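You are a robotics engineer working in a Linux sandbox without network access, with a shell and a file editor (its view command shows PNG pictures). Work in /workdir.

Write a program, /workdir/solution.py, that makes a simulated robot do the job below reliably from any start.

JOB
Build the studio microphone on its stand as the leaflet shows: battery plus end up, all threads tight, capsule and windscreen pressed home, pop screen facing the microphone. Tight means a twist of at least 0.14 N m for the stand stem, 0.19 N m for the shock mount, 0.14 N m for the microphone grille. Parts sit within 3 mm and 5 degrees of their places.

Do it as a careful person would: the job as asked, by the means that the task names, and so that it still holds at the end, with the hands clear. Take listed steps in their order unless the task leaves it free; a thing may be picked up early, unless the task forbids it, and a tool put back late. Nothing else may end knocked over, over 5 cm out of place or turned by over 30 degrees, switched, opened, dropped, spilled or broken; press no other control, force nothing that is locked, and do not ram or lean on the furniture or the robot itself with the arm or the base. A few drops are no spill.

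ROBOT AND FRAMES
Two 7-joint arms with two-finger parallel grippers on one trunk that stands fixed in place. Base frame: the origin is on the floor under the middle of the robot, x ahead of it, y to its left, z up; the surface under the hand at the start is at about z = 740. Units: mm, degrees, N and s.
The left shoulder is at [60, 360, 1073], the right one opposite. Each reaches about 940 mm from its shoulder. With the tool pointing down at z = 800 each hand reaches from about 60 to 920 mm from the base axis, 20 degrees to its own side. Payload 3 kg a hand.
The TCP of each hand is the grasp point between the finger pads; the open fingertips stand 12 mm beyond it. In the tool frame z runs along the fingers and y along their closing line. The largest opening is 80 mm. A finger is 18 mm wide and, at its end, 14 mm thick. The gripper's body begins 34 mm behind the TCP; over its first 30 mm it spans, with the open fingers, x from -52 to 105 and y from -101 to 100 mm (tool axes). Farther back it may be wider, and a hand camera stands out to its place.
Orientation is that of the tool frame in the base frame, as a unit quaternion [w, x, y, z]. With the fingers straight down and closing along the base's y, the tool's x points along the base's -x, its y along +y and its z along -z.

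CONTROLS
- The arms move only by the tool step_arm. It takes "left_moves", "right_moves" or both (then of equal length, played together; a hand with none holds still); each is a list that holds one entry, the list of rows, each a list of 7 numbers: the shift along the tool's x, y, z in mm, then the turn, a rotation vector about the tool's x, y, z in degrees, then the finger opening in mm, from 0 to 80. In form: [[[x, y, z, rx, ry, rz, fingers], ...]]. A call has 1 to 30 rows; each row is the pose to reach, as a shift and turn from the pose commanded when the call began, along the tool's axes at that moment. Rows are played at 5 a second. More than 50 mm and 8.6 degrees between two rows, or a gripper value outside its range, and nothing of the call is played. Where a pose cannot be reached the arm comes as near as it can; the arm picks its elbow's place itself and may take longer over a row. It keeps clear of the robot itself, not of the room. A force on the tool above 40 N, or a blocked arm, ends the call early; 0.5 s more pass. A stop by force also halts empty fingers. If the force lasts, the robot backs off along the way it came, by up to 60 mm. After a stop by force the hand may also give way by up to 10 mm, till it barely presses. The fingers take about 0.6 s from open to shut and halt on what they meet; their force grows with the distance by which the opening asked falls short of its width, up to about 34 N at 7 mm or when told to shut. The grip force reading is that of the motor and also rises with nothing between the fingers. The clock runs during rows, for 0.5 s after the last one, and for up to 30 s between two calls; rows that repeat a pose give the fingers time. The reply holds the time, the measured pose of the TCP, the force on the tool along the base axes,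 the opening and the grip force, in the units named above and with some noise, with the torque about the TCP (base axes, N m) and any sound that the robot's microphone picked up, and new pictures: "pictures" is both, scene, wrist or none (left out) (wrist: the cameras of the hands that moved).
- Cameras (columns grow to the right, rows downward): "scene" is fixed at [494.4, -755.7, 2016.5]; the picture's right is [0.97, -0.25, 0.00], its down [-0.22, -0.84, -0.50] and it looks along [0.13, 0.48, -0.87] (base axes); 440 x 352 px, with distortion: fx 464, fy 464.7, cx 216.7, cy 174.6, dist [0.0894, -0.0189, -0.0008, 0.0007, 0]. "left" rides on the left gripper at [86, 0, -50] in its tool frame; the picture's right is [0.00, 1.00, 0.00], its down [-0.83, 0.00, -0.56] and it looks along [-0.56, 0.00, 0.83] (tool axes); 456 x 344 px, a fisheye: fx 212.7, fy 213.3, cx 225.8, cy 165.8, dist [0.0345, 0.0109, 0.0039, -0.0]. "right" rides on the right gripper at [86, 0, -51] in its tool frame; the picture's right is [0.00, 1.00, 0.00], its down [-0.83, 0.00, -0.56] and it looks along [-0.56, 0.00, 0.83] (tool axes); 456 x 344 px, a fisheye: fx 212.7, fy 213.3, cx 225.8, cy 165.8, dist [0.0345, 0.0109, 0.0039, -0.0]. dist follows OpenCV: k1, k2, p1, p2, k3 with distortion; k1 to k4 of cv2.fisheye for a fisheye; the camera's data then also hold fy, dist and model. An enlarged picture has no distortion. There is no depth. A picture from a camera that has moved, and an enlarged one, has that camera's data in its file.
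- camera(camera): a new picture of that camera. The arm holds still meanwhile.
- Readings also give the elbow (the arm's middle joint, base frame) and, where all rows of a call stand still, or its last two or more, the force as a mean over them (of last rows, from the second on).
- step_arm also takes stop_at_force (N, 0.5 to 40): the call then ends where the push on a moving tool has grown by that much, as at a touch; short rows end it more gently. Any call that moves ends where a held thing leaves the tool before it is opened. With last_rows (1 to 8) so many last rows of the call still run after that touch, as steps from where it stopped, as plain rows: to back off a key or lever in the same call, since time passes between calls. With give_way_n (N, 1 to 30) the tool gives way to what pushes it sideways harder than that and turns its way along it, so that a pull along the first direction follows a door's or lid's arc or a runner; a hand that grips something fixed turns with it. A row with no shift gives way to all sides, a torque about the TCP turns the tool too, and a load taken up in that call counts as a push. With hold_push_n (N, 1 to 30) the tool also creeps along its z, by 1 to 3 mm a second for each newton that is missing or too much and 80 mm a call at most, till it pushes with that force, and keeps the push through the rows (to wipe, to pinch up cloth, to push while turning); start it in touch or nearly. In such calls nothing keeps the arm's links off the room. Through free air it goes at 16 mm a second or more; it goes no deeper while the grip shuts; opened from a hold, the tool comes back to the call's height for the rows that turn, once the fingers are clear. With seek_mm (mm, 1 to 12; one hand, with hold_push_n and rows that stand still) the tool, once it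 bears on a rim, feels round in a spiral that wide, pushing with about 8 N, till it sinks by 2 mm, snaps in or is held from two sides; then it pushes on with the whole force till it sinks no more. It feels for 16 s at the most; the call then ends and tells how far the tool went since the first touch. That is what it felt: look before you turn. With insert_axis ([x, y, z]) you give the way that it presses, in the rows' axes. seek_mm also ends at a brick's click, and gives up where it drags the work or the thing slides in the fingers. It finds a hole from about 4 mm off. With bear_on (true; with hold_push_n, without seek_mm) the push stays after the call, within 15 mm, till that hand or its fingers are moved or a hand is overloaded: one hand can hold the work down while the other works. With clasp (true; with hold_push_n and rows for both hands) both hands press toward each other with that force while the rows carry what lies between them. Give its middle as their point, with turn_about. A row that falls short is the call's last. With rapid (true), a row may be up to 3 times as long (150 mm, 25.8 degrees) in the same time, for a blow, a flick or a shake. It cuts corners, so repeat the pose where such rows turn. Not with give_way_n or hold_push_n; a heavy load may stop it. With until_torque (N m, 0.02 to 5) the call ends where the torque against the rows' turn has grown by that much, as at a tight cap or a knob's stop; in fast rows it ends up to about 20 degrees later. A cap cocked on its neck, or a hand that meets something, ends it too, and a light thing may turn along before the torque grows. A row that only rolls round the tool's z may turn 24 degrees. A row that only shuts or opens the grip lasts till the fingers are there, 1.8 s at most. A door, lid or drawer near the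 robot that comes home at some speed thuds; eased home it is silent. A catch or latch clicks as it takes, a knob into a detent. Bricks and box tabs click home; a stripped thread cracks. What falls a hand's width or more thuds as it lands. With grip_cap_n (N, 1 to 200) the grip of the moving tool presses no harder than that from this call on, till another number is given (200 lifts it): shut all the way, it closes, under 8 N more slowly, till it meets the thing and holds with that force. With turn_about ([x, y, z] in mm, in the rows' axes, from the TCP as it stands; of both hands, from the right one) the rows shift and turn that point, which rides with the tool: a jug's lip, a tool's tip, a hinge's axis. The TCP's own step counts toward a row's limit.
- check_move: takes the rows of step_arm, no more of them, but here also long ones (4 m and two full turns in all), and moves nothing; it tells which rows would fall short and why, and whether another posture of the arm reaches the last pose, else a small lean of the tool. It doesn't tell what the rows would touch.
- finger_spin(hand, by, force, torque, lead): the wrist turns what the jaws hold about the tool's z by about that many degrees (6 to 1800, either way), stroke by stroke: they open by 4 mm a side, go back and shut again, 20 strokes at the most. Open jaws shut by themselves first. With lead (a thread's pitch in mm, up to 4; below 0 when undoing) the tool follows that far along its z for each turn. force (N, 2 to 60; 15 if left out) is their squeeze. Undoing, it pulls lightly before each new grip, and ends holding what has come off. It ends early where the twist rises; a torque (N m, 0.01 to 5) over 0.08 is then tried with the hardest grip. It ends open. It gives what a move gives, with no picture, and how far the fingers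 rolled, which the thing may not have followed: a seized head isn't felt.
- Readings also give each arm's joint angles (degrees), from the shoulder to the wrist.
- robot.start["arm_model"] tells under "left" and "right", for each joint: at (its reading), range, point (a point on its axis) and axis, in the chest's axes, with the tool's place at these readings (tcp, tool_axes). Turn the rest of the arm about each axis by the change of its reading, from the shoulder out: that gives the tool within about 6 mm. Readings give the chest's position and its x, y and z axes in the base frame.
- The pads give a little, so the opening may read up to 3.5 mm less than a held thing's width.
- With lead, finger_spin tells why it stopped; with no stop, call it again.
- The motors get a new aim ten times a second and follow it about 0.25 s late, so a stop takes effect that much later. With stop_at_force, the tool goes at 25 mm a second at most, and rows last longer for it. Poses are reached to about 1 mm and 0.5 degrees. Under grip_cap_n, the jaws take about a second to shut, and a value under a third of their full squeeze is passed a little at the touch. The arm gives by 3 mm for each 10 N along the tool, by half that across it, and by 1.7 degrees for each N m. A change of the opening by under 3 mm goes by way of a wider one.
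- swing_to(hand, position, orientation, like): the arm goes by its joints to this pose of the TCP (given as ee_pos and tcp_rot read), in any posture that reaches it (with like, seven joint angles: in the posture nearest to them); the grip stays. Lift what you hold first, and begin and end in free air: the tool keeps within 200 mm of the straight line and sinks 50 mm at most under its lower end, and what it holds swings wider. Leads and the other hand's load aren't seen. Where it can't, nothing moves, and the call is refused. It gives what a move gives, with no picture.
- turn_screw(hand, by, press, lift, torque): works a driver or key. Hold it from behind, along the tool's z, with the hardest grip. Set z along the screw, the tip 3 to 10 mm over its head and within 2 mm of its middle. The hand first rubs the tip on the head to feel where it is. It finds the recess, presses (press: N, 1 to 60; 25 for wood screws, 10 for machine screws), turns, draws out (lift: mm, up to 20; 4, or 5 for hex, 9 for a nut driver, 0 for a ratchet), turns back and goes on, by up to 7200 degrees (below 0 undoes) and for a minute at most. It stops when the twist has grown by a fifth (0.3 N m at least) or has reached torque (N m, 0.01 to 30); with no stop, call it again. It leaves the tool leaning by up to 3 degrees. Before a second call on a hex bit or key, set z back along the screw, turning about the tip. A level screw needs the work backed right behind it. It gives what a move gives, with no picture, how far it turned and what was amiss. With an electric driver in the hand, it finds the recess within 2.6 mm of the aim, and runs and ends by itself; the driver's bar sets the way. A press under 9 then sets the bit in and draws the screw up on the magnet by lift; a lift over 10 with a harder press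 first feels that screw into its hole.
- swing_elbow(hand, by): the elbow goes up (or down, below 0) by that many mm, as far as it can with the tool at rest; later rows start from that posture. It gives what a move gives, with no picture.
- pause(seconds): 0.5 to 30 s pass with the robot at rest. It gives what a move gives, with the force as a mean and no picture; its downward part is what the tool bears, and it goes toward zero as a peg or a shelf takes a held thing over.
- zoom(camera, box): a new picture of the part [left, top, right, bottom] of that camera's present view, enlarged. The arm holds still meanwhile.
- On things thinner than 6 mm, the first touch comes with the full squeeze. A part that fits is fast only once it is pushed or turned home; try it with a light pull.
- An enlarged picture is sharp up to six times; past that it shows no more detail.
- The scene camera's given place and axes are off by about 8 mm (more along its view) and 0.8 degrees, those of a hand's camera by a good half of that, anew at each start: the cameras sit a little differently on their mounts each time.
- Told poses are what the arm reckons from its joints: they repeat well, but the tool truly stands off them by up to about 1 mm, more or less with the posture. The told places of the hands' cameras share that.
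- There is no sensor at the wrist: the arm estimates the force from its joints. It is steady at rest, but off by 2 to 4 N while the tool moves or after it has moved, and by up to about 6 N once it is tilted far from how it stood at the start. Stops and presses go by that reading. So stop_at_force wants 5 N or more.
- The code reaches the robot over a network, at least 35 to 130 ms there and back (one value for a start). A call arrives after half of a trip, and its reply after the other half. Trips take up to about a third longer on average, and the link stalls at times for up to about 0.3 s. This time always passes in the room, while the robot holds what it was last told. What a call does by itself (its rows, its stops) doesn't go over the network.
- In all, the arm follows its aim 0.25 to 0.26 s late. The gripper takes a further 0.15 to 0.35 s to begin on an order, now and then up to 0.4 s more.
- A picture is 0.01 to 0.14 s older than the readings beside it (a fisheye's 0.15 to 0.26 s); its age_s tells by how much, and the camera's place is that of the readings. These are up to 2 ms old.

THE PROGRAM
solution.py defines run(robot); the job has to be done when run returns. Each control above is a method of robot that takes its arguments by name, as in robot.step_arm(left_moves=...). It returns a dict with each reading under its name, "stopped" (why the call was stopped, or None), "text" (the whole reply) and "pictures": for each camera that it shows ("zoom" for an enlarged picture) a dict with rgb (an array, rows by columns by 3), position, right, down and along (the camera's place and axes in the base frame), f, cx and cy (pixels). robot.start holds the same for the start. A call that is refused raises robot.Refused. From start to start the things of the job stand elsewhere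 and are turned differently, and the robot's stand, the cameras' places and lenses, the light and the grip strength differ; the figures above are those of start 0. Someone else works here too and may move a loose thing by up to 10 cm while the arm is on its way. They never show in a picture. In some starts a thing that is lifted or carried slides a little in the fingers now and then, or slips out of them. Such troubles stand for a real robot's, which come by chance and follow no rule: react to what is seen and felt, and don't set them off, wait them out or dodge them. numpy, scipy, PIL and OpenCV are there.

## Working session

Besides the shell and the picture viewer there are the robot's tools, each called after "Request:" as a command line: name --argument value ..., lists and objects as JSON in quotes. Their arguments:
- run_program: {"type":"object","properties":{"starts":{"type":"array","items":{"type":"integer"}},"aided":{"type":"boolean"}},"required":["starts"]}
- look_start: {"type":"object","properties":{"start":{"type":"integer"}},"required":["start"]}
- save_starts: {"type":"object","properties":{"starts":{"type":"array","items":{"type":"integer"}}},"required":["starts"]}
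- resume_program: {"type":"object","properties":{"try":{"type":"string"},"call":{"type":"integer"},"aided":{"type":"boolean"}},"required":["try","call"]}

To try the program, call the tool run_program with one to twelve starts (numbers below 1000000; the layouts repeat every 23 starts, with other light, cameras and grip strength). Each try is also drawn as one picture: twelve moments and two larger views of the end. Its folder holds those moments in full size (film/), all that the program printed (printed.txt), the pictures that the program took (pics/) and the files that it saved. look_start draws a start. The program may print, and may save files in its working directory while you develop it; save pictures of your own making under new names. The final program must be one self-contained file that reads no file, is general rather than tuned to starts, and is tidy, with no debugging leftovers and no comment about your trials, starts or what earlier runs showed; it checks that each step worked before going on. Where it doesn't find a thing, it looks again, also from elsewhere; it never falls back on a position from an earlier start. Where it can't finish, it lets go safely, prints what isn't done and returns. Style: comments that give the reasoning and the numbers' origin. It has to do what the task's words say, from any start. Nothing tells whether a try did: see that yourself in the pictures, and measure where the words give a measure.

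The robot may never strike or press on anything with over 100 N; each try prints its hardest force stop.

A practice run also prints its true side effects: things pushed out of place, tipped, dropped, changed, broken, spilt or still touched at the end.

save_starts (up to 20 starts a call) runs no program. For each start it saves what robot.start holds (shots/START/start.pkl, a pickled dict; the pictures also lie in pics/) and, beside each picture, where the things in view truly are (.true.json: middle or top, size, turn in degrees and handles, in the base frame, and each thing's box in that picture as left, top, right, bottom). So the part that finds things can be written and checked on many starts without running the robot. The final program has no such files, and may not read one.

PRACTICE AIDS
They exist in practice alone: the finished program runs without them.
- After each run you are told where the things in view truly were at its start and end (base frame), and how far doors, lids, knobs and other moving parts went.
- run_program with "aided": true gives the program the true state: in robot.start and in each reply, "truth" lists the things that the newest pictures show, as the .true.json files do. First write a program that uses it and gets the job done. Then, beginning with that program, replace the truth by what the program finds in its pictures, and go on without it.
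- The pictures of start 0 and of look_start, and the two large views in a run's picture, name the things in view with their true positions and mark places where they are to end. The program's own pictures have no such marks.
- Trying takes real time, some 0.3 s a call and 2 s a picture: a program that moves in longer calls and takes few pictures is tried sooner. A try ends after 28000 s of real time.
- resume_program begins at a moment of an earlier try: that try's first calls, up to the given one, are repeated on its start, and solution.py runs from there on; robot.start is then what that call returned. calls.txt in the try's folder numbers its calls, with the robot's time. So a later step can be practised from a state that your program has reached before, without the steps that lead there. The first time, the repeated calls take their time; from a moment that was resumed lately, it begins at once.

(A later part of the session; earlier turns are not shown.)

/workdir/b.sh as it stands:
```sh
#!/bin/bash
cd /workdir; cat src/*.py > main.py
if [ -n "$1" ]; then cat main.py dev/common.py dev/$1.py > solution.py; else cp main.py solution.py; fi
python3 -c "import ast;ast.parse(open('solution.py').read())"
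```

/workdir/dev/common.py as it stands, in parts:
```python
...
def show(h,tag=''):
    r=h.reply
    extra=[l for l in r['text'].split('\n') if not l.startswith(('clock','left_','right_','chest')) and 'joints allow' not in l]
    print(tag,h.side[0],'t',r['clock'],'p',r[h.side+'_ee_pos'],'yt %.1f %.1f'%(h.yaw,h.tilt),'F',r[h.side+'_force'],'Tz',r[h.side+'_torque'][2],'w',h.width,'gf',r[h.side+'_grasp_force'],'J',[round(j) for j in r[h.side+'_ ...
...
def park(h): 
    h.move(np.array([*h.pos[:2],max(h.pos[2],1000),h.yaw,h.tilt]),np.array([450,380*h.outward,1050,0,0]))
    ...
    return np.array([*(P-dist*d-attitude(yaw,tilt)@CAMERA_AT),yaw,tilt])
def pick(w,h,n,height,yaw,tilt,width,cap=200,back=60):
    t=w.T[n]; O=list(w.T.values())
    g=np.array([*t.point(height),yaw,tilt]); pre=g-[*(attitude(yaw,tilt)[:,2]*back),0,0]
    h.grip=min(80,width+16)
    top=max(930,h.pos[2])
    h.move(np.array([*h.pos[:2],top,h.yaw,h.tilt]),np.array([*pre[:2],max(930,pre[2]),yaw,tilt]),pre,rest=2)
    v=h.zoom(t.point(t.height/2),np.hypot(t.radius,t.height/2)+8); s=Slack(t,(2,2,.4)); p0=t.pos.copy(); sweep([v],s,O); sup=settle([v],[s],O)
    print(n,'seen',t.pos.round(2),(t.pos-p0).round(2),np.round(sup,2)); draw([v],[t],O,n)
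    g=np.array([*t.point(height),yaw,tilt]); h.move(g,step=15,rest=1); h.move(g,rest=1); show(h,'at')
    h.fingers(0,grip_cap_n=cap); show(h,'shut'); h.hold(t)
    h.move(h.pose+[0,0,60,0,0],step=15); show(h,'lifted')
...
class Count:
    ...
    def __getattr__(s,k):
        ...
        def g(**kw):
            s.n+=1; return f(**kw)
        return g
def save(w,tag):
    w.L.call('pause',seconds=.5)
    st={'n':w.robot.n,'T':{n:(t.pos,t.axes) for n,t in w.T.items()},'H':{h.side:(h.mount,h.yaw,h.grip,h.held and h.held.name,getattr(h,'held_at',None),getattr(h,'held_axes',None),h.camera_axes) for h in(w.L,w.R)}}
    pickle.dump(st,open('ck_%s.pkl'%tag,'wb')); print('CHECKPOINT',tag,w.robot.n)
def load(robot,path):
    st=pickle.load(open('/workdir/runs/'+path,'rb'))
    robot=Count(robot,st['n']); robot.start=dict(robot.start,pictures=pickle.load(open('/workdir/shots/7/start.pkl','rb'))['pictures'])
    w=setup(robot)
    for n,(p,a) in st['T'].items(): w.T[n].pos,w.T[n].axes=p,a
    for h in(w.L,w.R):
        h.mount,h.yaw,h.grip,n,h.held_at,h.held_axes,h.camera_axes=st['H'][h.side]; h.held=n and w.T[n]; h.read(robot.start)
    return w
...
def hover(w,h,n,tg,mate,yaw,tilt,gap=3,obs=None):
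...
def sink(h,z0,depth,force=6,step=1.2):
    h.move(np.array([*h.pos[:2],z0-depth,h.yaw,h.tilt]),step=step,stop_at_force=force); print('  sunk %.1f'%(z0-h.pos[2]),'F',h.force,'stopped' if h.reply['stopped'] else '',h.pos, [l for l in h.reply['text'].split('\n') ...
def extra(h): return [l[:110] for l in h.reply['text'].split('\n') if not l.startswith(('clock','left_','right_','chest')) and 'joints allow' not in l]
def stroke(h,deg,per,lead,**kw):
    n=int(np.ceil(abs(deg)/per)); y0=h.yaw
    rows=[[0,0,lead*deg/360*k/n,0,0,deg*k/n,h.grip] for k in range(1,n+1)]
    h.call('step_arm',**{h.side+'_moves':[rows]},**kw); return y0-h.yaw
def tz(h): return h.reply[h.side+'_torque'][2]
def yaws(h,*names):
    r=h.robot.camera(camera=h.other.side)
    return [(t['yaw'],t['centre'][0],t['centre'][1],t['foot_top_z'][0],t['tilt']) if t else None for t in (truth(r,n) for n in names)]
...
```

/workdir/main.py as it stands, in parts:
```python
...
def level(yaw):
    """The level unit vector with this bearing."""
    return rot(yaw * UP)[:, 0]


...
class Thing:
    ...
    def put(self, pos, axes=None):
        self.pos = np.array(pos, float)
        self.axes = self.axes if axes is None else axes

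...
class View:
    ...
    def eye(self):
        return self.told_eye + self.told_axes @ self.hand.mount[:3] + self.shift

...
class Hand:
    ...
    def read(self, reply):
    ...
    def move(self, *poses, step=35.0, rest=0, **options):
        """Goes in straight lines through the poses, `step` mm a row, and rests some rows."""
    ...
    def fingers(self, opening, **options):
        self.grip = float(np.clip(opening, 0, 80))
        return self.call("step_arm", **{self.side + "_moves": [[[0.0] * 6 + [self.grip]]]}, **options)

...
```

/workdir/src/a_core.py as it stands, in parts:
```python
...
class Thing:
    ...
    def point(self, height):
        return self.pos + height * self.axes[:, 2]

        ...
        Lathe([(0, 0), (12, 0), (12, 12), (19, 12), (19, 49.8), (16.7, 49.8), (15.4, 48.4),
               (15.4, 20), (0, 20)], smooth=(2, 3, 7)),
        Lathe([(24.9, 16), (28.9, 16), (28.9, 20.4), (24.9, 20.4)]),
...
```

```bash
cd /workdir
tail -n 2 runs/015_start7/calls.txt | cut -c1-200
cat > dev/e8.py <<'EOF'
def release(h,width,up=60):
    h.fingers(min(80,width+12)); h.held=None; h.move(h.pose+[0,0,up,0,0],step=20)
def run(robot):
    w=load(robot,'015_start7/ck_mount_seated.pkl'); L,R,T=w.L,w.R,w.T; w.robot.n=127
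    T['stem'].put([739,100,760],np.eye(3)); T['shock mount'].put([739,100,799.7],np.eye(3))
    release(L,58,100)
    pick(w,L,'body',88,-20,0,30)
    L.move(np.array([*L.pos[:2],970,L.yaw,0]))
    z0=hover(w,L,'body',T['shock mount'],np.array([0,0,49.8]),20,0,obs=65)
    sink(L,z0,45,step=2.5); print(yaws(L,'body')); save(w,'body_in')
    sink(L,z0,45,force=20); print(yaws(L,'body'),extra(L))
    for i in range(3):
        d=stroke(L,5,2.5,0); print(tz(L),yaws(L,'body','shock mount'),extra(L))
    release(L,30); print(yaws(L,'body'))
    save(w,'body_done')
EOF
./b.sh e8
```

```text
126 327.1 s pause
127 327.2 s camera
```

Request:
resume_program --try "015_start7" --call 127 --aided true

```text
start 7: the program ran to its end; ended at 366 s after 32 calls; force stops 2, the hardest at 40 N; side effects: none; picture: runs/016_start7/film.png
truly, at the start (base frame, mm): microphone body middle [711.0, -72.0, 797.0], turned -142.0 degrees; name cube middle [749.0, 411.0, 755.0], turned 29.0 degrees; green battery middle [582.0, -15.0, 765.0], turned 17.0 degrees; orange channel ring middle [565.0, 379.0, 744.0], turned 20.0 degrees; square post middle [744.0, -215.0, 819.0], turned -83.0 degrees; pop screen middle [722.0, -276.0, 824.0], turned -83.0 degrees; stand stem middle [569.0, 144.0, 765.0], turned -116.0 degrees; shock mount middle [593.0, 79.0, 765.0], turned -177.0 degrees; microphone capsule middle [875.0, -3.0, 756.0], turned 52.0 degrees; microphone grille middle [725.0, 269.0, 765.0], turned -131.0 degrees; red windscreen middle [596.0, 264.0, 767.0], turned -70.0 degrees; microphone parts stand middle [706.0, -214.0, 764.0], turned -83.0 degrees; clear tube middle [780.0, -425.0, 815.0], turned -90.0 degrees; brass collar middle [680.0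, -465.0, 749.0], turned -90.0 degrees; microphone stand base middle [740.0, 75.0, 760.0], turned -90.0 degrees; striped drum middle [785.0, -515.0, 799.0], turned -90.0 degrees
truly, at the end (base frame, mm): microphone body middle [711.0, -72.0, 797.0], turned -142.0 degrees; name cube middle [749.0, 411.0, 755.0], turned 29.0 degrees; green battery middle [582.0, -15.0, 765.0], turned 17.0 degrees; orange channel ring middle [565.0, 379.0, 744.0], turned 20.0 degrees; square post middle [744.0, -215.0, 819.0], turned -83.0 degrees; stand stem middle [739.0, 100.0, 786.0], turned -78.0 degrees; shock mount middle [739.0, 100.0, 825.0], turned -142.0 degrees; microphone capsule middle [875.0, -3.0, 756.0], turned 52.0 degrees; microphone grille middle [725.0, 269.0, 765.0], turned -131.0 degrees; red windscreen middle [596.0, 264.0, 767.0], turned -70.0 degrees; microphone parts stand middle [706.0, -214.0, 764.0], turned -83.0 degrees; microphone stand base middle [738.0, 75.0, 760.0], turned -92.0 degrees; microphone leaflet middle [1085.0, 166.0, 873.0], turned -89.0 degrees
body seen [711.61 -71.71 740.04] [0.61 0.29 0.04] [0.86]
at l t 336.4 p [728.3, 4.6, 921.8] yt -18.4 -0.2 F [4.6, 12.7, 6.8] Tz -0.19 w 46.4 gf 0.0 J [-10, 73, 74, 65, -66, 82, 33]  left hand out of reach, approached as far as the arm can: row 1 (row 1: the arm would meet the other arm; short by 31.0 mm and 2.0 degrees) stops so far: 1, the hardest at 40 N
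shut l t 338.2 p [728.3, 4.5, 922.0] yt -18.4 -0.1 F [3.5, 13.1, 7.7] Tz -0.12 w 0.0 gf 27.1 J [-10, 73, 74, 65, -66, 82, 33]  stops so far: 1, the hardest at 40 N
lifted l t 339.1 p [728.3, 4.5, 922.0] yt -18.4 -0.1 F [3.3, 13.4, 7.6] Tz -0.12 w 0.0 gf 27.7 J [-10, 73, 74, 65, -66, 82, 33]  left hand out of reach, approached as far as the arm can: row 1 (row 1: the arm would meet the other arm; short by 12.0 mm and 2.0 degrees) stops so far: 1, the hardest at 40 N
hover l t 345.0 p [706.6, 166.0, 1036.5] yt 20.0 0.0 F [-0.7, 1.4, 1.4] Tz 0.0 w 0.0 gf 27.5 J [-37, 57, 81, 87, -56, 84, 66]  stops so far: 2, the hardest at 40 N
 1 held [ 0.33 -0.01  0.34 -0.04 -0.31] target [ 0.31 -0.43  0.29] off [1.22 2.44 2.78] [0.11 0.83] [-0.  0. -0.]
 2 held [ 0.07  0.11 -0.12  0.15  0.04] target [ 0.33 -0.42  0.3 ] off [-0.33  2.62  2.03] [0.1  0.84] [-1.1 -1.3 -0.4]
  exact 2 [-0.33  0.52 -0.27  0.    0.  ]
  sunk 44.6 F [0.1 0.1 0.4]  [706.8 163.2 989.9] []
[(-142.0, 711.0, -72.0, 740.0, 0)]
CHECKPOINT body_in 147
  sunk 45.3 F [-1.   1.1  0.2]  [707.  163.6 989.2] []
[(-142.0, 711.0, -72.0, 740.0, 0)] ['stops so far: 2, the hardest at 40 N']
0.05 [(-142.0, 711.0, -72.0, 740.0, 0), (-142.0, 739.0, 100.0, 800.0, 0)] ['stops so far: 2, the hardest at 40 N']
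0.11 [(-142.0, 711.0, -72.0, 740.0, 0), (-142.0, 739.0, 100.0, 800.0, 0)] ['stops so far: 2, the hardest at 40 N']
0.06 [(-142.0, 711.0, -72.0, 740.0, 0), (-142.0, 739.0, 100.0, 800.0, 0)] ['stops so far: 2, the hardest at 40 N']
[(-142.0, 711.0, -72.0, 740.0, 0)]
CHECKPOINT body_done 159
```

```bash
cd /workdir
cat >> dev/common.py <<'EOF'
def release(h,width,up=60):
    h.fingers(min(80,width+12)); h.held=None; h.move(h.pose+[0,0,up,0,0],step=20)
def back(h,d=150): h.move(h.pose+[*(-d*level(h.yaw)+[0,0,60]),0,0]); park(h)
EOF
cat > dev/e8.py <<'EOF'
def run(robot):
    w=load(robot,'015_start7/ck_mount_seated.pkl'); L,R,T=w.L,w.R,w.T; w.robot.n=127
    T['stem'].put([739,100,760],np.eye(3)); T['shock mount'].put([739,100,799.7],np.eye(3))
    release(L,58,100); back(R)
    pick(w,L,'body',88,-20,0,30)
    L.move(np.array([*L.pos[:2],970,L.yaw,0]))
    z0=hover(w,L,'body',T['shock mount'],np.array([0,0,49.8]),20,0,obs=65)
    sink(L,z0,45,step=2.5); print(yaws(L,'body')); save(w,'body_in')
    sink(L,z0,45,force=20); print(yaws(L,'body'),extra(L))
    for i in range(3):
        d=stroke(L,3,1.5,0); print(tz(L),yaws(L,'body','shock mount'),extra(L))
    release(L,30); print(yaws(L,'body'))
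    save(w,'body_done')
EOF
./b.sh e8
```

```text
(no output)
```

Request:
resume_program --try "015_start7" --call 127 --aided true

```text
start 7: the program ran to its end; ended at 375 s after 34 calls; force stops 0; side effects: none; picture: runs/017_start7/film.png
truly, at the start (base frame, mm): microphone body middle [711.0, -72.0, 797.0], turned -142.0 degrees; name cube middle [749.0, 411.0, 755.0], turned 29.0 degrees; green battery middle [582.0, -15.0, 765.0], turned 17.0 degrees; orange channel ring middle [565.0, 379.0, 744.0], turned 20.0 degrees; square post middle [744.0, -215.0, 819.0], turned -83.0 degrees; pop screen middle [722.0, -276.0, 824.0], turned -83.0 degrees; stand stem middle [569.0, 144.0, 765.0], turned -116.0 degrees; shock mount middle [593.0, 79.0, 765.0], turned -177.0 degrees; microphone capsule middle [875.0, -3.0, 756.0], turned 52.0 degrees; microphone grille middle [725.0, 269.0, 765.0], turned -131.0 degrees; red windscreen middle [596.0, 264.0, 767.0], turned -70.0 degrees; microphone parts stand middle [706.0, -214.0, 764.0], turned -83.0 degrees; clear tube middle [780.0, -425.0, 815.0], turned -90.0 degrees; brass collar middle [680.0, -465.0, 749.0], turned -90.0 degrees; microphone stand base middle [740.0, 75.0, 760.0], turned -90.0 degrees; striped drum middle [785.0, -515.0, 799.0], turned -90.0 degrees
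truly, at the end (base frame, mm): microphone body middle [739.0, 100.0, 875.0], turned -111.0 degrees; name cube middle [749.0, 411.0, 755.0], turned 29.0 degrees; green battery middle [582.0, -15.0, 765.0], turned 17.0 degrees; orange channel ring middle [565.0, 379.0, 744.0], turned 20.0 degrees; square post middle [744.0, -215.0, 819.0], turned -83.0 degrees; pop screen middle [722.0, -276.0, 824.0], turned -83.0 degrees; stand stem middle [739.0, 100.0, 786.0], turned -78.0 degrees; shock mount middle [739.0, 100.0, 825.0], turned -142.0 degrees; microphone capsule middle [875.0, -3.0, 756.0], turned 52.0 degrees; microphone grille middle [725.0, 269.0, 765.0], turned -131.0 degrees; red windscreen middle [596.0, 264.0, 767.0], turned -70.0 degrees; microphone stand base middle [738.0, 75.0, 760.0], turned -92.0 degrees; microphone parts stand middle [706.0, -214.0, 764.0], turned -83.0 degrees; microphone leaflet middle [1085.0, 166.0, 873.0], turned -89.0 degrees; clear tube middle [780.0, -425.0, 815.0], turned -90.0 degrees; brass collar middle [680.0, -465.0, 749.0], turned -90.0 degrees
body seen [711.32 -72.98 740.01] [ 0.32 -0.98  0.01] [0.85]
at l t 341.2 p [710.9, -73.6, 827.6] yt -20.0 -0.3 F [-1.6, 1.5, 0.3] Tz -0.04 w 46.4 gf 0.1 J [30, 63, 7, 56, -7, 62, 16] 
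shut l t 342.9 p [711.0, -73.6, 827.9] yt -20.0 -0.4 F [-0.4, 0.7, 0.9] Tz 0.01 w 29.4 gf 39.1 J [30, 63, 7, 56, -7, 62, 16] 
lifted l t 344.6 p [710.7, -72.7, 888.2] yt -20.0 -0.2 F [-0.8, 1.5, -1.1] Tz 0.0 w 29.4 gf 39.1 J [29, 57, 8, 58, -6, 66, 16] 
hover l t 351.8 p [738.8, 99.8, 939.5] yt 20.0 0.2 F [-0.9, 1.5, -1.8] Tz -0.05 w 29.4 gf 38.8 J [21, 39, 0, 80, 0, 60, 41] 
 1 held [-0.59 -0.42 -0.03 -0.28 -0.16] target [ 0.08 -0.27  0.27] off [0.19 0.33 1.82] [0.89 0.82] [-0.  0. -0.]
 2 held [-0.36 -0.41 -0.14 -0.25 -0.06] target [ 0.04 -0.28  0.35] off [0.29 0.4  1.62] [0.84 0.78] [-2.  -1.7  0. ]
  exact 2 [-0.51  0.7   0.02 -0.   -0.1 ]
  sunk 32.5 F [-0.3  1.7  1.8] stopped [737.9  99.3 905.4] []
[(-102.0, 738.0, 100.0, 817.0, 0)]
CHECKPOINT body_in 149
  sunk 32.9 F [-5.1  2.  19.4]  [739.3  99.4 905. ] []
[(-102.0, 739.0, 100.0, 817.0, 0)] []
0.04 [(-106.0, 740.0, 100.0, 817.0, 0), (-142.0, 739.0, 100.0, 800.0, 0)] []
-0.01 [(-108.0, 740.0, 100.0, 817.0, 0), (-142.0, 739.0, 100.0, 800.0, 0)] []
0.07 [(-111.0, 740.0, 100.0, 817.0, 0), (-142.0, 739.0, 100.0, 800.0, 0)] []
[(-111.0, 739.0, 100.0, 817.0, 0)]
CHECKPOINT body_done 161
```

```bash
cd /workdir
python3 - <<'EOF'
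import pickle
s=pickle.load(open('/workdir/shots/7/start.pkl','rb'))
m=s['arm_model']
for side in m:
    print(side, m[side] if not isinstance(m[side],dict) else '')
    if isinstance(m[side],dict):
        for k,v in m[side].items(): print('  ',k,v)
EOF
sed -i 's/(15.4, 20), (0, 20)\]/(15.4, 17), (0, 17)]/' src/a_core.py
python3 - <<'EOF'
p='/workdir/dev/common.py'; s=open(p).read()
s=s.replace("def pick(w,h,n,height,yaw,tilt,width,cap=200,back=60):","def pick(w,h,n,height,yaw,tilt,width,cap=200,back=60,off=0):")
s=s.replace("g=np.array([*t.point(height),yaw,tilt])","g=np.array([*(t.point(height)+off*level(yaw)),yaw,tilt])")
open(p,'w').write(s)
EOF
cat > dev/e9.py <<'EOF'
def run(robot):
    w=load(robot,'017_start7/ck_body_done.pkl'); L,R,T=w.L,w.R,w.T
    T['body'].put([739,100,817],np.eye(3)); L.move(L.pose+[0,0,40,0,0]); back(R)
    pick(w,L,'name cube',19,-151,-45,50,off=14,back=40)
    L.move(np.array([*L.pos[:2],990,L.yaw,L.tilt]))
    z0=hover(w,L,'name cube',T['body'],np.array([0,0,115]),-180,-45,obs=65)
    sink(L,z0,90,step=3); print(yaws(L,'name cube')); show(L)
    L.fingers(62); L.held=None; L.move(L.pose+[-45,0,10,0,0],step=15); L.move(L.pose+[0,0,100,0,0]);  print(yaws(L,'name cube'))
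    T['name cube'].put([739,100,849.5],np.eye(3)); back(R)
    save(w,'cube_done')
    pick(w,L,'battery',49,-20,0,14)
    L.move(np.array([*L.pos[:2],1010,L.yaw,L.tilt]))
    z0=hover(w,L,'battery',T['body'],np.array([0,0,115]),20,0,obs=65)
    sink(L,z0,40,step=3); print(yaws(L,'battery')); release(L,14); print(yaws(L,'battery')); back(R); T['battery'].put([739,100,872],np.eye(3))
    save(w,'battery_done')
    pick(w,L,'ring',13.5,-20,0,34,cap=12)
    L.move(np.array([*L.pos[:2],1000,L.yaw,L.tilt]))
    z0=hover(w,L,'ring',T['body'],np.array([0,0,115]),20,0,obs=65)
    sink(L,z0,25,step=2); print(yaws(L,'ring')); release(L,34); print(yaws(L,'ring')); back(R); T['ring'].put([739,100,914],np.eye(3))
    save(w,'ring_done')
EOF
./b.sh e9
```

```text
left 
   at [9.48, -16.75, 9.02, 135.11, 2.94, 61.5, 16.66]
   range [[-164.0, 164.0], [-99.0, 99.0], [-164.0, 164.0], [6.0, 174.0], [-164.0, 164.0], [-33.0, 179.0], [-209.0, 119.0]]
   point [[60.0, 360.0, 0.0], [60.0, 360.0, 0.0], [-29.8, 375.0, 302.6], [45.0, 349.4, 326.1], [404.6, 237.0, 215.1], [404.6, 237.0, 215.1], [488.9, 211.7, 108.1]]
   axis [[0.0, 0.0, -1.0], [0.1646, 0.9864, 0.0], [0.2843, -0.0475, -0.9576], [0.3106, 0.9495, 0.0452], [-0.8416, 0.2526, 0.4774], [0.2875, 0.9578, 0.0], [0.0003, -0.0001, 1.0]]
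   slides [False, False, False, False, False, False, False]
   tcp [488.8, 211.8, 8.1]
   tool_axes [[-1.0, 0.0007, 0.0003], [0.0007, 1.0, 0.0001], [-0.0003, 0.0001, -1.0]]
right 
   at [9.91, -9.74, 5.49, 139.84, 1.2, 49.85, 14.58]
   range [[-164.0, 164.0], [-99.0, 99.0], [-164.0, 164.0], [6.0, 174.0], [-164.0, 164.0], [-33.0, 179.0], [-209.0, 119.0]]
   point [[60.0, -360.0, 0.0], [60.0, -360.0, 0.0], [7.4, -369.2, 311.4], [85.7, -347.5, 325.3], [420.9, -258.7, 140.9], [420.9, -258.7, 140.9], [506.1, -236.6, 33.9]]
   axis [[0.0, 0.0, 1.0], [-0.1721, 0.9851, 0.0], [-0.1666, -0.0291, 0.9856], [-0.2643, 0.9643, -0.0162], [0.74, 0.192, -0.6446], [-0.2512, 0.9679, -0.0001], [0.0002, -0.0001, -1.0]]
   slides [False, False, False, False, False, False, False]
   tcp [506.1, -236.6, -66.1]
   tool_axes [[-1.0, 0.0006, -0.0002], [0.0006, 1.0, -0.0001], [0.0002, -0.0001, -1.0]]
```

Request:
resume_program --try "017_start7" --call 161 --aided true

```text
start 7: the program ran to its end; ended at 496 s after 72 calls; force stops 1, the hardest at 55 N; side effects: none; picture: runs/018_start7/film.png
truly, at the start (base frame, mm): microphone body middle [711.0, -72.0, 797.0], turned -142.0 degrees; name cube middle [749.0, 411.0, 755.0], turned 29.0 degrees; green battery middle [582.0, -15.0, 765.0], turned 17.0 degrees; orange channel ring middle [565.0, 379.0, 744.0], turned 20.0 degrees; square post middle [744.0, -215.0, 819.0], turned -83.0 degrees; pop screen middle [722.0, -276.0, 824.0], turned -83.0 degrees; stand stem middle [569.0, 144.0, 765.0], turned -116.0 degrees; shock mount middle [593.0, 79.0, 765.0], turned -177.0 degrees; microphone capsule middle [875.0, -3.0, 756.0], turned 52.0 degrees; microphone grille middle [725.0, 269.0, 765.0],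 turned -131.0 degrees; red windscreen middle [596.0, 264.0, 767.0], turned -70.0 degrees; microphone parts stand middle [706.0, -214.0, 764.0], turned -83.0 degrees; clear tube middle [780.0, -425.0, 815.0], turned -90.0 degrees; brass collar middle [680.0, -465.0, 749.0], turned -90.0 degrees; microphone stand base middle [740.0, 75.0, 760.0], turned -90.0 degrees; striped drum middle [785.0, -515.0, 799.0], turned -90.0 degrees
truly, at the end (base frame, mm): microphone body middle [739.0, 101.0, 875.0], turned -110.0 degrees; name cube middle [786.0, 282.0, 755.0], turned -143.0 degrees; green battery middle [738.0, 100.0, 898.0], turned 57.0 degrees; orange channel ring middle [739.0, 100.0, 920.0], turned 70.0 degrees; square post middle [744.0, -215.0, 819.0], turned -83.0 degrees; pop screen middle [722.0, -276.0, 824.0], turned -83.0 degrees; stand stem middle [739.0, 100.0, 786.0], turned -78.0 degrees; shock mount middle [739.0, 100.0, 825.0], turned -142.0 degrees; microphone capsule middle [875.0, -3.0, 756.0], turned 52.0 degrees; microphone grille middle [725.0, 269.0, 765.0], turned -132.0 degrees; red windscreen middle [596.0, 264.0, 767.0], turned -70.0 degrees; microphone stand base middle [738.0, 75.0, 760.0], turned -92.0 degrees; microphone leaflet middle [1085.0, 166.0, 873.0], turned -89.0 degrees; brass collar middle [680.0, -465.0, 749.0], turned -90.0 degrees; microphone parts stand middle [706.0, -214.0, 764.0], turned -83.0 degrees; clear tube middle [780.0, -425.0, 815.0], turned -90.0 degrees
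as asked; the commanded pose now lies on the row's line, as far along as the tool got stopped in row 4 (left hand): the force on the tool changed by as much as was asked; the commanded pose now lies on the row's line, as far along as the tool got
[(-143.0, 786.0, 282.0, 740.0, 0)]
CHECKPOINT cube_done 189
battery seen [581.84 -15.47 739.94] [-0.16 -0.47 -0.06] [0.88]
at l t 431.1 p [582.2, -15.4, 789.6] yt -20.0 -0.1 F [-1.6, 1.1, 0.4] Tz -0.09 w 30.1 gf 0.1 J [30, 40, 6, 105, -7, 36, 20] 
shut l t 432.4 p [582.2, -15.4, 789.6] yt -20.0 -0.1 F [-1.2, 0.8, -0.8] Tz -0.06 w 12.8 gf 38.8 J [30, 40, 6, 105, -7, 36, 20] 
lifted l t 434.0 p [581.4, -15.3, 849.3] yt -20.0 -0.1 F [0.2, 1.8, -2.0] Tz -0.1 w 12.8 gf 39.6 J [29, 33, 7, 106, -6, 41, 20] 
hover l t 442.8 p [739.3, 99.6, 984.2] yt 20.4 -0.0 F [-1.9, 2.3, 0.9] Tz -0.05 w 12.8 gf 38.8 J [22, 37, -1, 78, 1, 65, 41]  stops so far: 1, the hardest at 55 N
 1 held [-0.09  0.18 -0.5  -0.23 -0.81] target [-0.69 -0.08  0.26] off [ 1.16 -0.38  1.79] [0.88 0.89] [ 0. -0. -0.]
 2 held [-0.35  0.17 -0.34 -0.2  -0.96] target [-0.6  -0.04  0.14] off [ 0.93 -0.46  2.07] [0.87 0.9 ] [-1.  -0.6  0.7]
  exact 0 [-0.17  0.04 -0.33  0.    0.1 ]
  sunk 37.1 F [-2.3  1.4  1.4] stopped [738.8 100.6 945. ] []
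[(57.0, 739.0, 101.0, 895.0, 1)]
[(57.0, 738.0, 100.0, 873.0, 0)]
CHECKPOINT battery_done 210
ring seen [565.08 378.71 740.14] [ 0.08 -0.29  0.14] [0.83]
at l t 465.9 p [565.0, 378.7, 753.4] yt -20.0 -0.5 F [-1.5, 1.2, -0.4] Tz -0.04 w 49.9 gf 0.1 J [1, 30, -2, 133, 3, 17, -24]  stops so far: 1, the hardest at 55 N
shut l t 468.2 p [565.0, 378.7, 753.5] yt -20.0 -0.4 F [-0.7, 0.7, -1.1] Tz 0.03 w 33.0 gf 10.3 J [1, 30, -2, 133, 3, 17, -24]  stops so far: 1, the hardest at 55 N
lifted l t 469.8 p [564.7, 378.7, 813.3] yt -20.0 -0.5 F [-0.4, 1.4, 0.2] Tz -0.03 w 33.0 gf 10.9 J [1, 21, -3, 136, 2, 24, -23]  stops so far: 1, the hardest at 55 N
hover l t 478.8 p [738.6, 99.2, 947.9] yt 20.4 -0.2 F [-1.8, 2.7, 0.2] Tz 0.07 w 33.0 gf 12.9 J [20, 39, 2, 80, -1, 61, 42]  stops so far: 1, the hardest at 55 N
 1 held [-0.3  -0.05 -0.28  0.   -0.09] target [-0.1  -0.16  0.23] off [-0.12 -0.58  1.89] [0.9  0.86] [ 0.  0. -0.]
 2 held [-0.25 -0.05 -0.31  0.01 -0.1 ] target [-0.07 -0.14  0.2 ] off [-0.1  -0.57  1.9 ] [0.85 0.86] [-1.1 -0.1  0.5]
  exact 2 [ 0.6   0.23 -0.    0.    0.  ]
  sunk 16.9 F [-0.5  0.8  1.3] stopped [739.1  99.9 929.1] []
[(70.0, 739.0, 100.0, 915.0, 0)]
[(70.0, 739.0, 100.0, 915.0, 0)]
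CHECKPOINT ring_done 233
```

```bash
cd /workdir && head -c 2500 $(ls -d runs/* | tail -1)/printed.txt
```

```text
name cube seen [749.58 410.6  739.05] [ 0.58 -0.4  -0.95] [1.]
at l t 390.7 p [737.0, 404.3, 757.8] yt -151.1 -45.0 F [-3.6, -1.7, 0.3] Tz -0.17 w 66.2 gf 0.0 J [-1, 47, -4, 100, -118, 18, -40] 
shut l t 392.4 p [737.0, 404.3, 757.7] yt -151.1 -45.0 F [-4.0, -2.5, 0.6] Tz -0.17 w 49.6 gf 38.7 J [-1, 47, -4, 100, -118, 18, -40] 
lifted l t 394.1 p [736.9, 404.1, 817.8] yt -151.0 -44.8 F [-2.6, -1.2, -1.4] Tz -0.11 w 49.6 gf 39.2 J [0, 39, -6, 105, -111, 15, -48] 
hover l t 403.8 p [724.9, 100.7, 953.8] yt -180.3 -45.0 F [-2.2, -1.7, 1.5] Tz -0.11 w 0.0 gf 29.8 J [13, 28, 6, 107, -84, 14, -85] 
 1 held [-1.5   0.02  0.43 -0.01 -0.07] target [0. 0. 0.] off [ 1.45 -0.06  3.57] [0.29 0.  ] [-0.  0. -0.]
 2 held [-1.44 -0.12  0.07 -0.02 -0.3 ] target [ 0.3  -0.17 -0.01] off [1.01 0.26 3.17] [0.27 0.83] [-0.6  0.6  0.7]
  exact 2 [ 1.11 -0.44 -0.53  0.    0.  ]
  sunk 5.2 F [-3.1 -0.9  2.2] stopped [724.2 100.2 945.4] []
[(-143.0, 786.0, 282.0, 740.0, 0)]
 l t 410.0 p [724.2, 100.2, 945.4] yt -180.3 -45.0 F [-3.1, -0.9, 2.2] Tz -0.06 w 0.0 gf 30.5 J [14, 28, 5, 107, -86, 14, -83] stopped in row 4 (left hand): the force on the tool changed by as much as was asked; the commanded pose now lies on the row's line, as far along as the tool got stopped in row 4 (left hand): the force on the tool changed by as much as was asked; the commanded pose now lies on the row's line, as far along as the tool got
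[(-143.0, 786.0, 282.0, 740.0, 0)]
CHECKPOINT cube_done 189
battery seen [581.84 -15.47 739.94] [-0.16 -0.47 -0.06] [0.88]
at l t 431.1 p [582.2, -15.4, 789.6] yt -20.0 -0.1 F [-1.6, 1.1, 0.4] Tz -0.09 w 30.1 gf 0.1 J [30, 40, 6, 105, -7, 36, 20] 
shut l t 432.4 p [582.2, -15.4, 789.6] yt -20.0 -0.1 F [-1.2, 0.8, -0.8] Tz -0.06 w 12.8 gf 38.8 J [30, 40, 6, 105, -7, 36, 20] 
lifted l t 434.0 p [581.4, -15.3, 849.3] yt -20.0 -0.1 F [0.2, 1.8, -2.0] Tz -0.1 w 12.8 gf 39.6 J [29, 33, 7, 106, -6, 41, 20] 
hover l t 442.8 p [739.3, 99.6, 984.2] yt 20.4 -0.0 F [-1.9, 2.3, 0.9] Tz -0.05 w 12.8 gf 38.8 J [22, 37, -1, 78, 1, 65, 41]  stops so far: 1, the hardest at 55 N
 1 held [-0.09  0.18 -0.5  -0.23 -0.81] target [-0.69 -0.08  0.26] off [ 1.16 -0.38  1.79] [0.88 0.89] [ 0. -0. -0.]
 2 held [-0.35  0.17 -0.34 -0.2  -0.96] target [-0.6  -0.04  0.14] off [ 0.93 -0.46  2.07] [0.87 0.9 ] [-1.  -0.6  0.7]
  exact 0 [-0.17  0.04 -0.33  0.    0.1 ]
  sunk 37.1 F [-2.3  1.4  1.4] stopped [738.8 100.6 945. ] []
[(57.0, 739.0, 101.0, 895.0, 1)]
[(57.0, 738.0, 100.0, 873.0, 0)]
CHECKPOINT b
```

```bash
cd /workdir && sed -n 160,192p runs/018_start7/calls.txt | cut -c1-260; ls runs/018_start7 runs/018_start7/film
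```

```text
160 373.9 s camera
161 375.1 s pause
162 376.2 s step_arm
163 377.9 s step_arm
164 380.2 s step_arm
165 386.8 s step_arm
166 387.8 s step_arm
167 388.0 s zoom
168 389.6 s step_arm
169 390.7 s step_arm
170 392.4 s step_arm
171 394.1 s step_arm
172 396.3 s step_arm
173 399.9 s step_arm
174 402.5 s step_arm
175 403.8 s step_arm
176 403.9 s zoom
177 404.1 s zoom
178 406.0 s step_arm
179 407.2 s step_arm
180 408.5 s step_arm
181 410.0 s step_arm
182 410.1 s camera
183 411.8 s step_arm
184 413.3 s step_arm
185 414.5 s step_arm
186 414.6 s camera
187 417.1 s step_arm
188 419.9 s step_arm
189 421.1 s pause
190 427.9 s step_arm
191 428.1 s zoom
192 430.0 s step_arm
runs/018_start7:
calls.txt
ck_battery_done.pkl
ck_cube_done.pkl
ck_ring_done.pkl
film
film.png
fit_001.jpg
fit_002.jpg
fit_003.jpg
fit_004.jpg
fit_005.jpg
fit_006.jpg
pics
printed.txt
solution.py

runs/018_start7/film:
00_327s.png
01_345s.png
02_345s.png
03_364s.png
04_387s.png
05_407s.png
06_407s.png
07_430s.png
08_454s.png
09_479s.png
10_479s.png
11_496s.png
```

View /workdir/runs/018_start7/film.png

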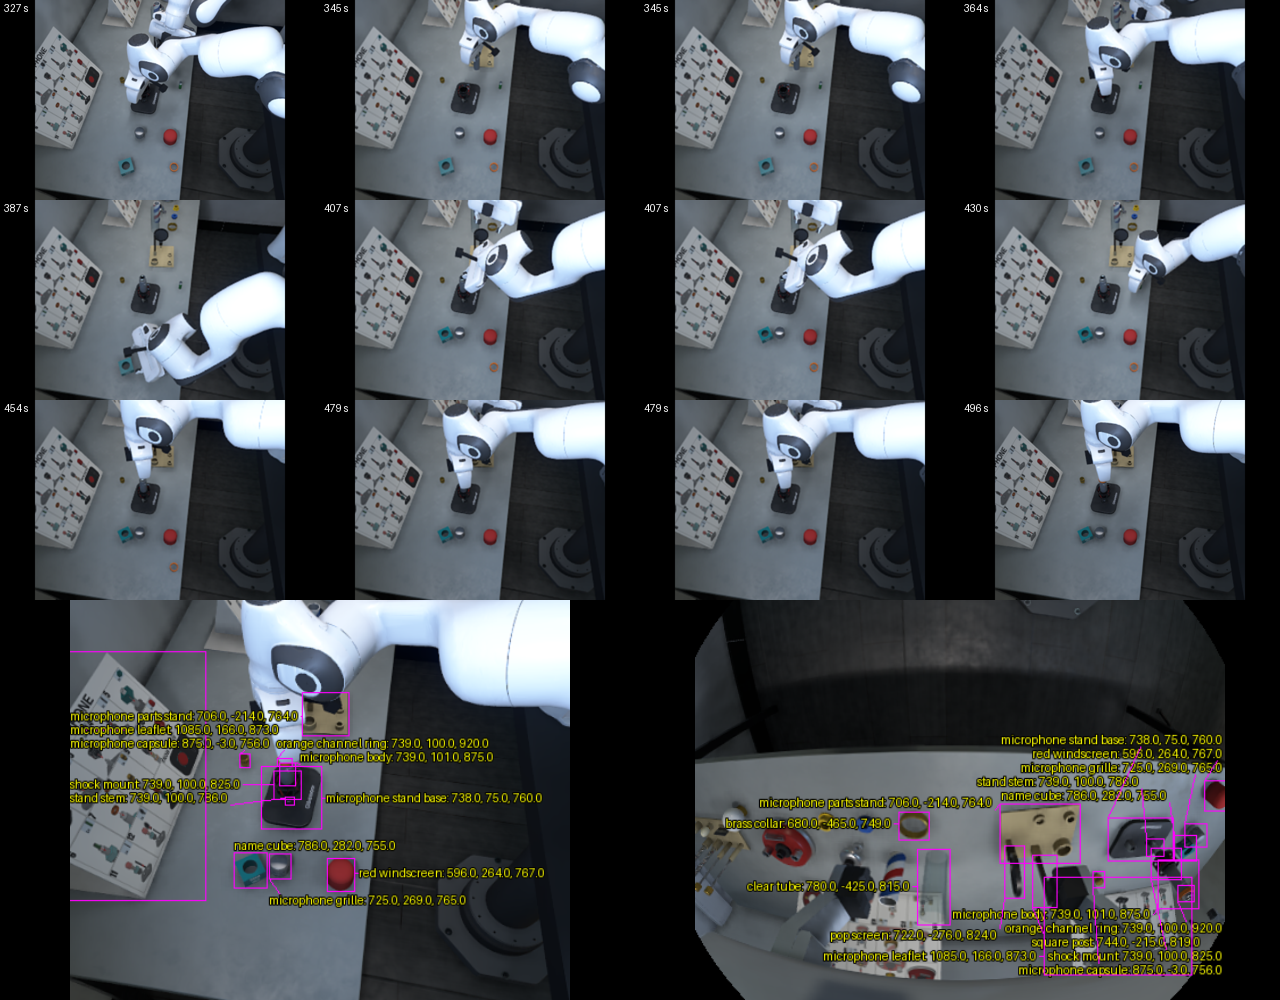

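```bash
cd /workdir && python3 - <<'EOF'
p='/workdir/dev/common.py'; s=open(p).read()
s=s.replace("""            s.n+=1; return f(**kw)
""","""            s.n+=1; r=f(**kw)
            side='right' if 'right_moves' in kw or 'right' in (kw.get('hand'),kw.get('camera')) else 'left'
            ex=[l for l in r['text'].split('\\n') if not l.startswith(('clock','left_','right_','chest','stops so far')) and 'joints allow' not in l]
            with open('log.txt','a') as o:
                if side+'_ee_pos' in r: print(s.n,k,side[0],r['clock'],r[side+'_ee_pos'],'F',r[side+'_force'],'w',r[side+'_width'],[round(j) for j in r[side+'_joint angles']],'e%d'%r[side+'_elbow'][2],*ex,file=o)
                else: print(s.n,k,*ex,file=o)
            return r
""")
open(p,'w').write(s)
EOF
cat > dev/e10.py <<'EOF'
def run(robot):
    w=load(robot,'017_start7/ck_body_done.pkl'); L,R,T=w.L,w.R,w.T
    T['body'].put([739,100,817],np.eye(3)); L.move(L.pose+[0,0,40,0,0]); back(R)
    pick(w,L,'name cube',19,-151,-45,50,off=14,back=40)
    L.move(np.array([*L.pos[:2],990,L.yaw,L.tilt]))
    z0=hover(w,L,'name cube',T['body'],np.array([0,0,115]),-180,-45,obs=65)
EOF
./b.sh e10
```

```text
(no output)
```

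Request:
resume_program --try "017_start7" --call 161 --aided true

```text
start 7: the program ran to its end; ended at 407 s after 19 calls; force stops 0; side effects: mc flag is still touched; picture: runs/019_start7/film.png
truly, at the start (base frame, mm): microphone body middle [711.0, -72.0, 797.0], turned -142.0 degrees; name cube middle [749.0, 411.0, 755.0], turned 29.0 degrees; green battery middle [582.0, -15.0, 765.0], turned 17.0 degrees; orange channel ring middle [565.0, 379.0, 744.0], turned 20.0 degrees; square post middle [744.0, -215.0, 819.0], turned -83.0 degrees; pop screen middle [722.0, -276.0, 824.0], turned -83.0 degrees; stand stem middle [569.0, 144.0, 765.0], turned -116.0 degrees; shock mount middle [593.0, 79.0, 765.0], turned -177.0 degrees; microphone capsule middle [875.0, -3.0, 756.0], turned 52.0 degrees; microphone grille middle [725.0, 269.0, 765.0], turned -131.0 degrees; red windscreen middle [596.0, 264.0, 767.0], turned -70.0 degrees; microphone parts stand middle [706.0, -214.0, 764.0], turned -83.0 degrees; clear tube middle [780.0, -425.0, 815.0], turned -90.0 degrees; brass collar middle [680.0, -465.0, 749.0], turned -90.0 degrees; microphone stand base middle [740.0, 75.0, 760.0], turned -90.0 degrees; striped drum middle [785.0, -515.0, 799.0], turned -90.0 degrees
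truly, at the end (base frame, mm): microphone body middle [739.0, 100.0, 875.0], turned -111.0 degrees; name cube middle [739.0, 100.0, 950.0], turned 0.0 degrees; green battery middle [582.0, -15.0, 765.0], turned 17.0 degrees; orange channel ring middle [565.0, 379.0, 744.0], turned 20.0 degrees; square post middle [744.0, -215.0, 819.0], turned -83.0 degrees; pop screen middle [722.0, -276.0, 824.0], turned -83.0 degrees; stand stem middle [739.0, 100.0, 786.0], turned -78.0 degrees; shock mount middle [739.0, 100.0, 825.0], turned -142.0 degrees; microphone capsule middle [875.0, -3.0, 756.0], turned 52.0 degrees; microphone grille middle [725.0, 269.0, 765.0], turned -131.0 degrees; red windscreen middle [596.0, 264.0, 767.0], turned -70.0 degrees; microphone stand base middle [738.0, 75.0, 760.0], turned -92.0 degrees; microphone parts stand middle [706.0, -214.0, 764.0], turned -83.0 degrees; microphone leaflet middle [1085.0, 166.0, 873.0], turned -89.0 degrees
name cube seen [749.77 410.03 739.96] [ 0.77 -0.97 -0.04] [1.]
at l t 390.5 p [738.0, 403.4, 758.5] yt -150.8 -45.0 F [-4.3, -1.5, 0.7] Tz -0.2 w 66.2 gf 0.1 J [-1, 47, -4, 100, -118, 18, -41] 
shut l t 392.2 p [738.1, 403.6, 758.9] yt -150.7 -44.9 F [-3.2, -2.2, 0.2] Tz -0.14 w 49.6 gf 38.8 J [-1, 47, -4, 100, -118, 17, -40] 
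lifted l t 393.9 p [737.8, 403.3, 819.0] yt -150.7 -44.9 F [-2.9, -2.0, -0.4] Tz -0.08 w 49.6 gf 39.0 J [0, 39, -6, 105, -110, 15, -49] 
hover l t 402.3 p [725.4, 100.2, 953.8] yt -180.1 -45.2 F [-1.3, -1.4, 0.5] Tz 0.02 w 49.6 gf 39.0 J [13, 28, 6, 107, -84, 15, -85] 
 1 held [-0.33  0.33  0.08 -0.06 -0.02] target [0. 0. 0.] off [ 0.14 -0.03  2.99] [1. 0.] [-0.  0. -0.]
 2 held [-0.34  0.36  0.05  0.22  0.09] target [ 1.29 -0.62 -0.  ] off [-1.1   0.48  3.  ] [1. 1.] [-0.5 -1.  -0.6]
  exact 2 [-0.4  -0.02  0.1   0.04  0.  ]
```

```bash
cd /workdir && cut -c1-400 $(ls -d runs/* | tail -1)/log.txt
```

```text
162 step_arm l 376.2 [738.6, 99.2, 992.2] F [-1.1, -0.1, -0.5] w 42.2 [20, 37, 1, 77, -1, 66, 33] e1278
163 step_arm r 377.9 [501.6, -262.0, 1057.8] F [-0.4, 0.5, -0.3] w 80.0 [19, -22, -8, 147, 9, 42, -42] e1396
164 step_arm r 380.2 [449.7, -380.2, 1050.6] F [1.0, -1.2, -0.7] w 80.0 [0, -26, -3, 148, -2, 58, -1] e1393
165 step_arm l 386.8 [713.5, 390.0, 786.2] F [-3.4, -1.0, 1.0] w 66.2 [0, 40, -4, 108, -119, 18, -39] e1260
166 step_arm l 387.7 [711.9, 390.5, 787.1] F [-1.0, -1.2, 0.2] w 66.2 [0, 40, -4, 108, -119, 18, -38] e1262
167 zoom 2.85 times; it has an f, cx and cy of its own
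168 step_arm l 389.4 [737.1, 403.5, 759.5] F [-3.7, -2.4, 1.8] w 66.2 [-1, 47, -4, 100, -118, 18, -41] e1230
169 step_arm l 390.5 [738.0, 403.4, 758.5] F [-4.3, -1.5, 0.7] w 66.2 [-1, 47, -4, 100, -118, 18, -41] e1229
170 step_arm l 392.2 [738.1, 403.6, 758.9] F [-3.2, -2.2, 0.2] w 49.6 [-1, 47, -4, 100, -118, 17, -40] e1229
171 step_arm l 393.9 [737.8, 403.3, 819.0] F [-2.9, -2.0, -0.4] w 49.6 [0, 39, -6, 105, -110, 15, -49] e1267
172 step_arm l 395.5 [738.4, 402.1, 989.2] F [-3.8, -1.1, -0.4] w 49.6 [-2, 19, -4, 115, -76, 16, -87] e1346
173 step_arm r 398.4 [661.5, -65.2, 1063.4] F [-0.9, -4.0, -1.0] w 80.0 [17, 14, 7, 106, 17, 45, -52] e1359
174 step_arm l 401.1 [725.0, 100.5, 979.4] F [-2.3, 0.1, 0.4] w 49.6 [12, 25, 8, 108, -78, 15, -91] e1325
175 step_arm l 402.3 [725.4, 100.2, 953.8] F [-1.3, -1.4, 0.5] w 49.6 [13, 28, 6, 107, -84, 15, -85] e1315
176 zoom 1.93 times; it has an f, cx and cy of its own
177 zoom 5.74 times; it has an f, cx and cy of its own
178 step_arm l 404.6 [726.9, 99.4, 954.1] F [-1.2, -0.7, 0.5] w 49.6 [13, 28, 6, 106, -84, 15, -85] e1314
179 step_arm l 405.9 [726.0, 99.8, 953.7] F [-1.7, -1.9, 0.0] w 49.6 [13, 28, 6, 106, -84, 15, -85] e1314
180 step_arm l 407.1 [726.1, 99.7, 953.9] F [-3.1, -2.2, 1.2] w 49.6 [13, 28, 6, 107, -84, 15, -85] e1314
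```

```bash
cd /workdir
cat > dev/e11.py <<'EOF'
def run(robot):
    w=load(robot,'017_start7/ck_body_done.pkl'); L,R,T=w.L,w.R,w.T
    T['body'].put([739,100,817.5],np.eye(3)); L.move(L.pose+[0,0,40,0,0]); back(R)
    top=np.array([0,0,115])
    pick(w,L,'name cube',30,29,0,50)
    L.move(np.array([*L.pos[:2],990,L.yaw,L.tilt]))
    z0=hover(w,L,'name cube',T['body'],top,0,0)
    sink(L,z0,60,step=3); print(yaws(L,'name cube'))
    release(L,50,80); print(yaws(L,'name cube'))
    T['name cube'].put([739,100,849.5],np.eye(3))
    pick(w,L,'battery',49,-20,0,14)
    L.move(np.array([*L.pos[:2],1010,L.yaw,L.tilt]))
    z0=hover(w,L,'battery',T['body'],top,20,0)
    sink(L,z0,35,step=3); release(L,14); print(yaws(L,'battery')); T['battery'].put([739,100,873],np.eye(3))
    pick(w,L,'ring',13.5,-20,0,34,cap=12)
    L.move(np.array([*L.pos[:2],1000,L.yaw,L.tilt]))
    z0=hover(w,L,'ring',T['body'],top,20,0)
    sink(L,z0,25,step=2); release(L,34); print(yaws(L,'ring')); T['ring'].put([739,100,915],np.eye(3))
    park(L); save(w,'ring_done')
    pick(w,R,'capsule',24,20,22,23)
    R.move(np.array([*R.pos[:2],1010,R.yaw,R.tilt]))
    z0=hover(w,R,'capsule',T['body'],top,30,22)
    sink(R,z0,12); save(w,'capsule_on')
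    for i in range(8):
        R.move(R.pose-[0,0,1.5,0,0],step=1,rest=2); print('  %.1f'%(z0-R.pos[2]),R.force,extra(R))
        if R.force[2]>28: break
    R.held=None; R.fingers(36); R.move(R.pose+[0,0,60,0,0]); print(yaws(R,'capsule')); T['capsule'].put([739,100,924.5],np.eye(3)); park(R)
    save(w,'capsule_done')
EOF
./b.sh e11
```

```text
(no output)
```

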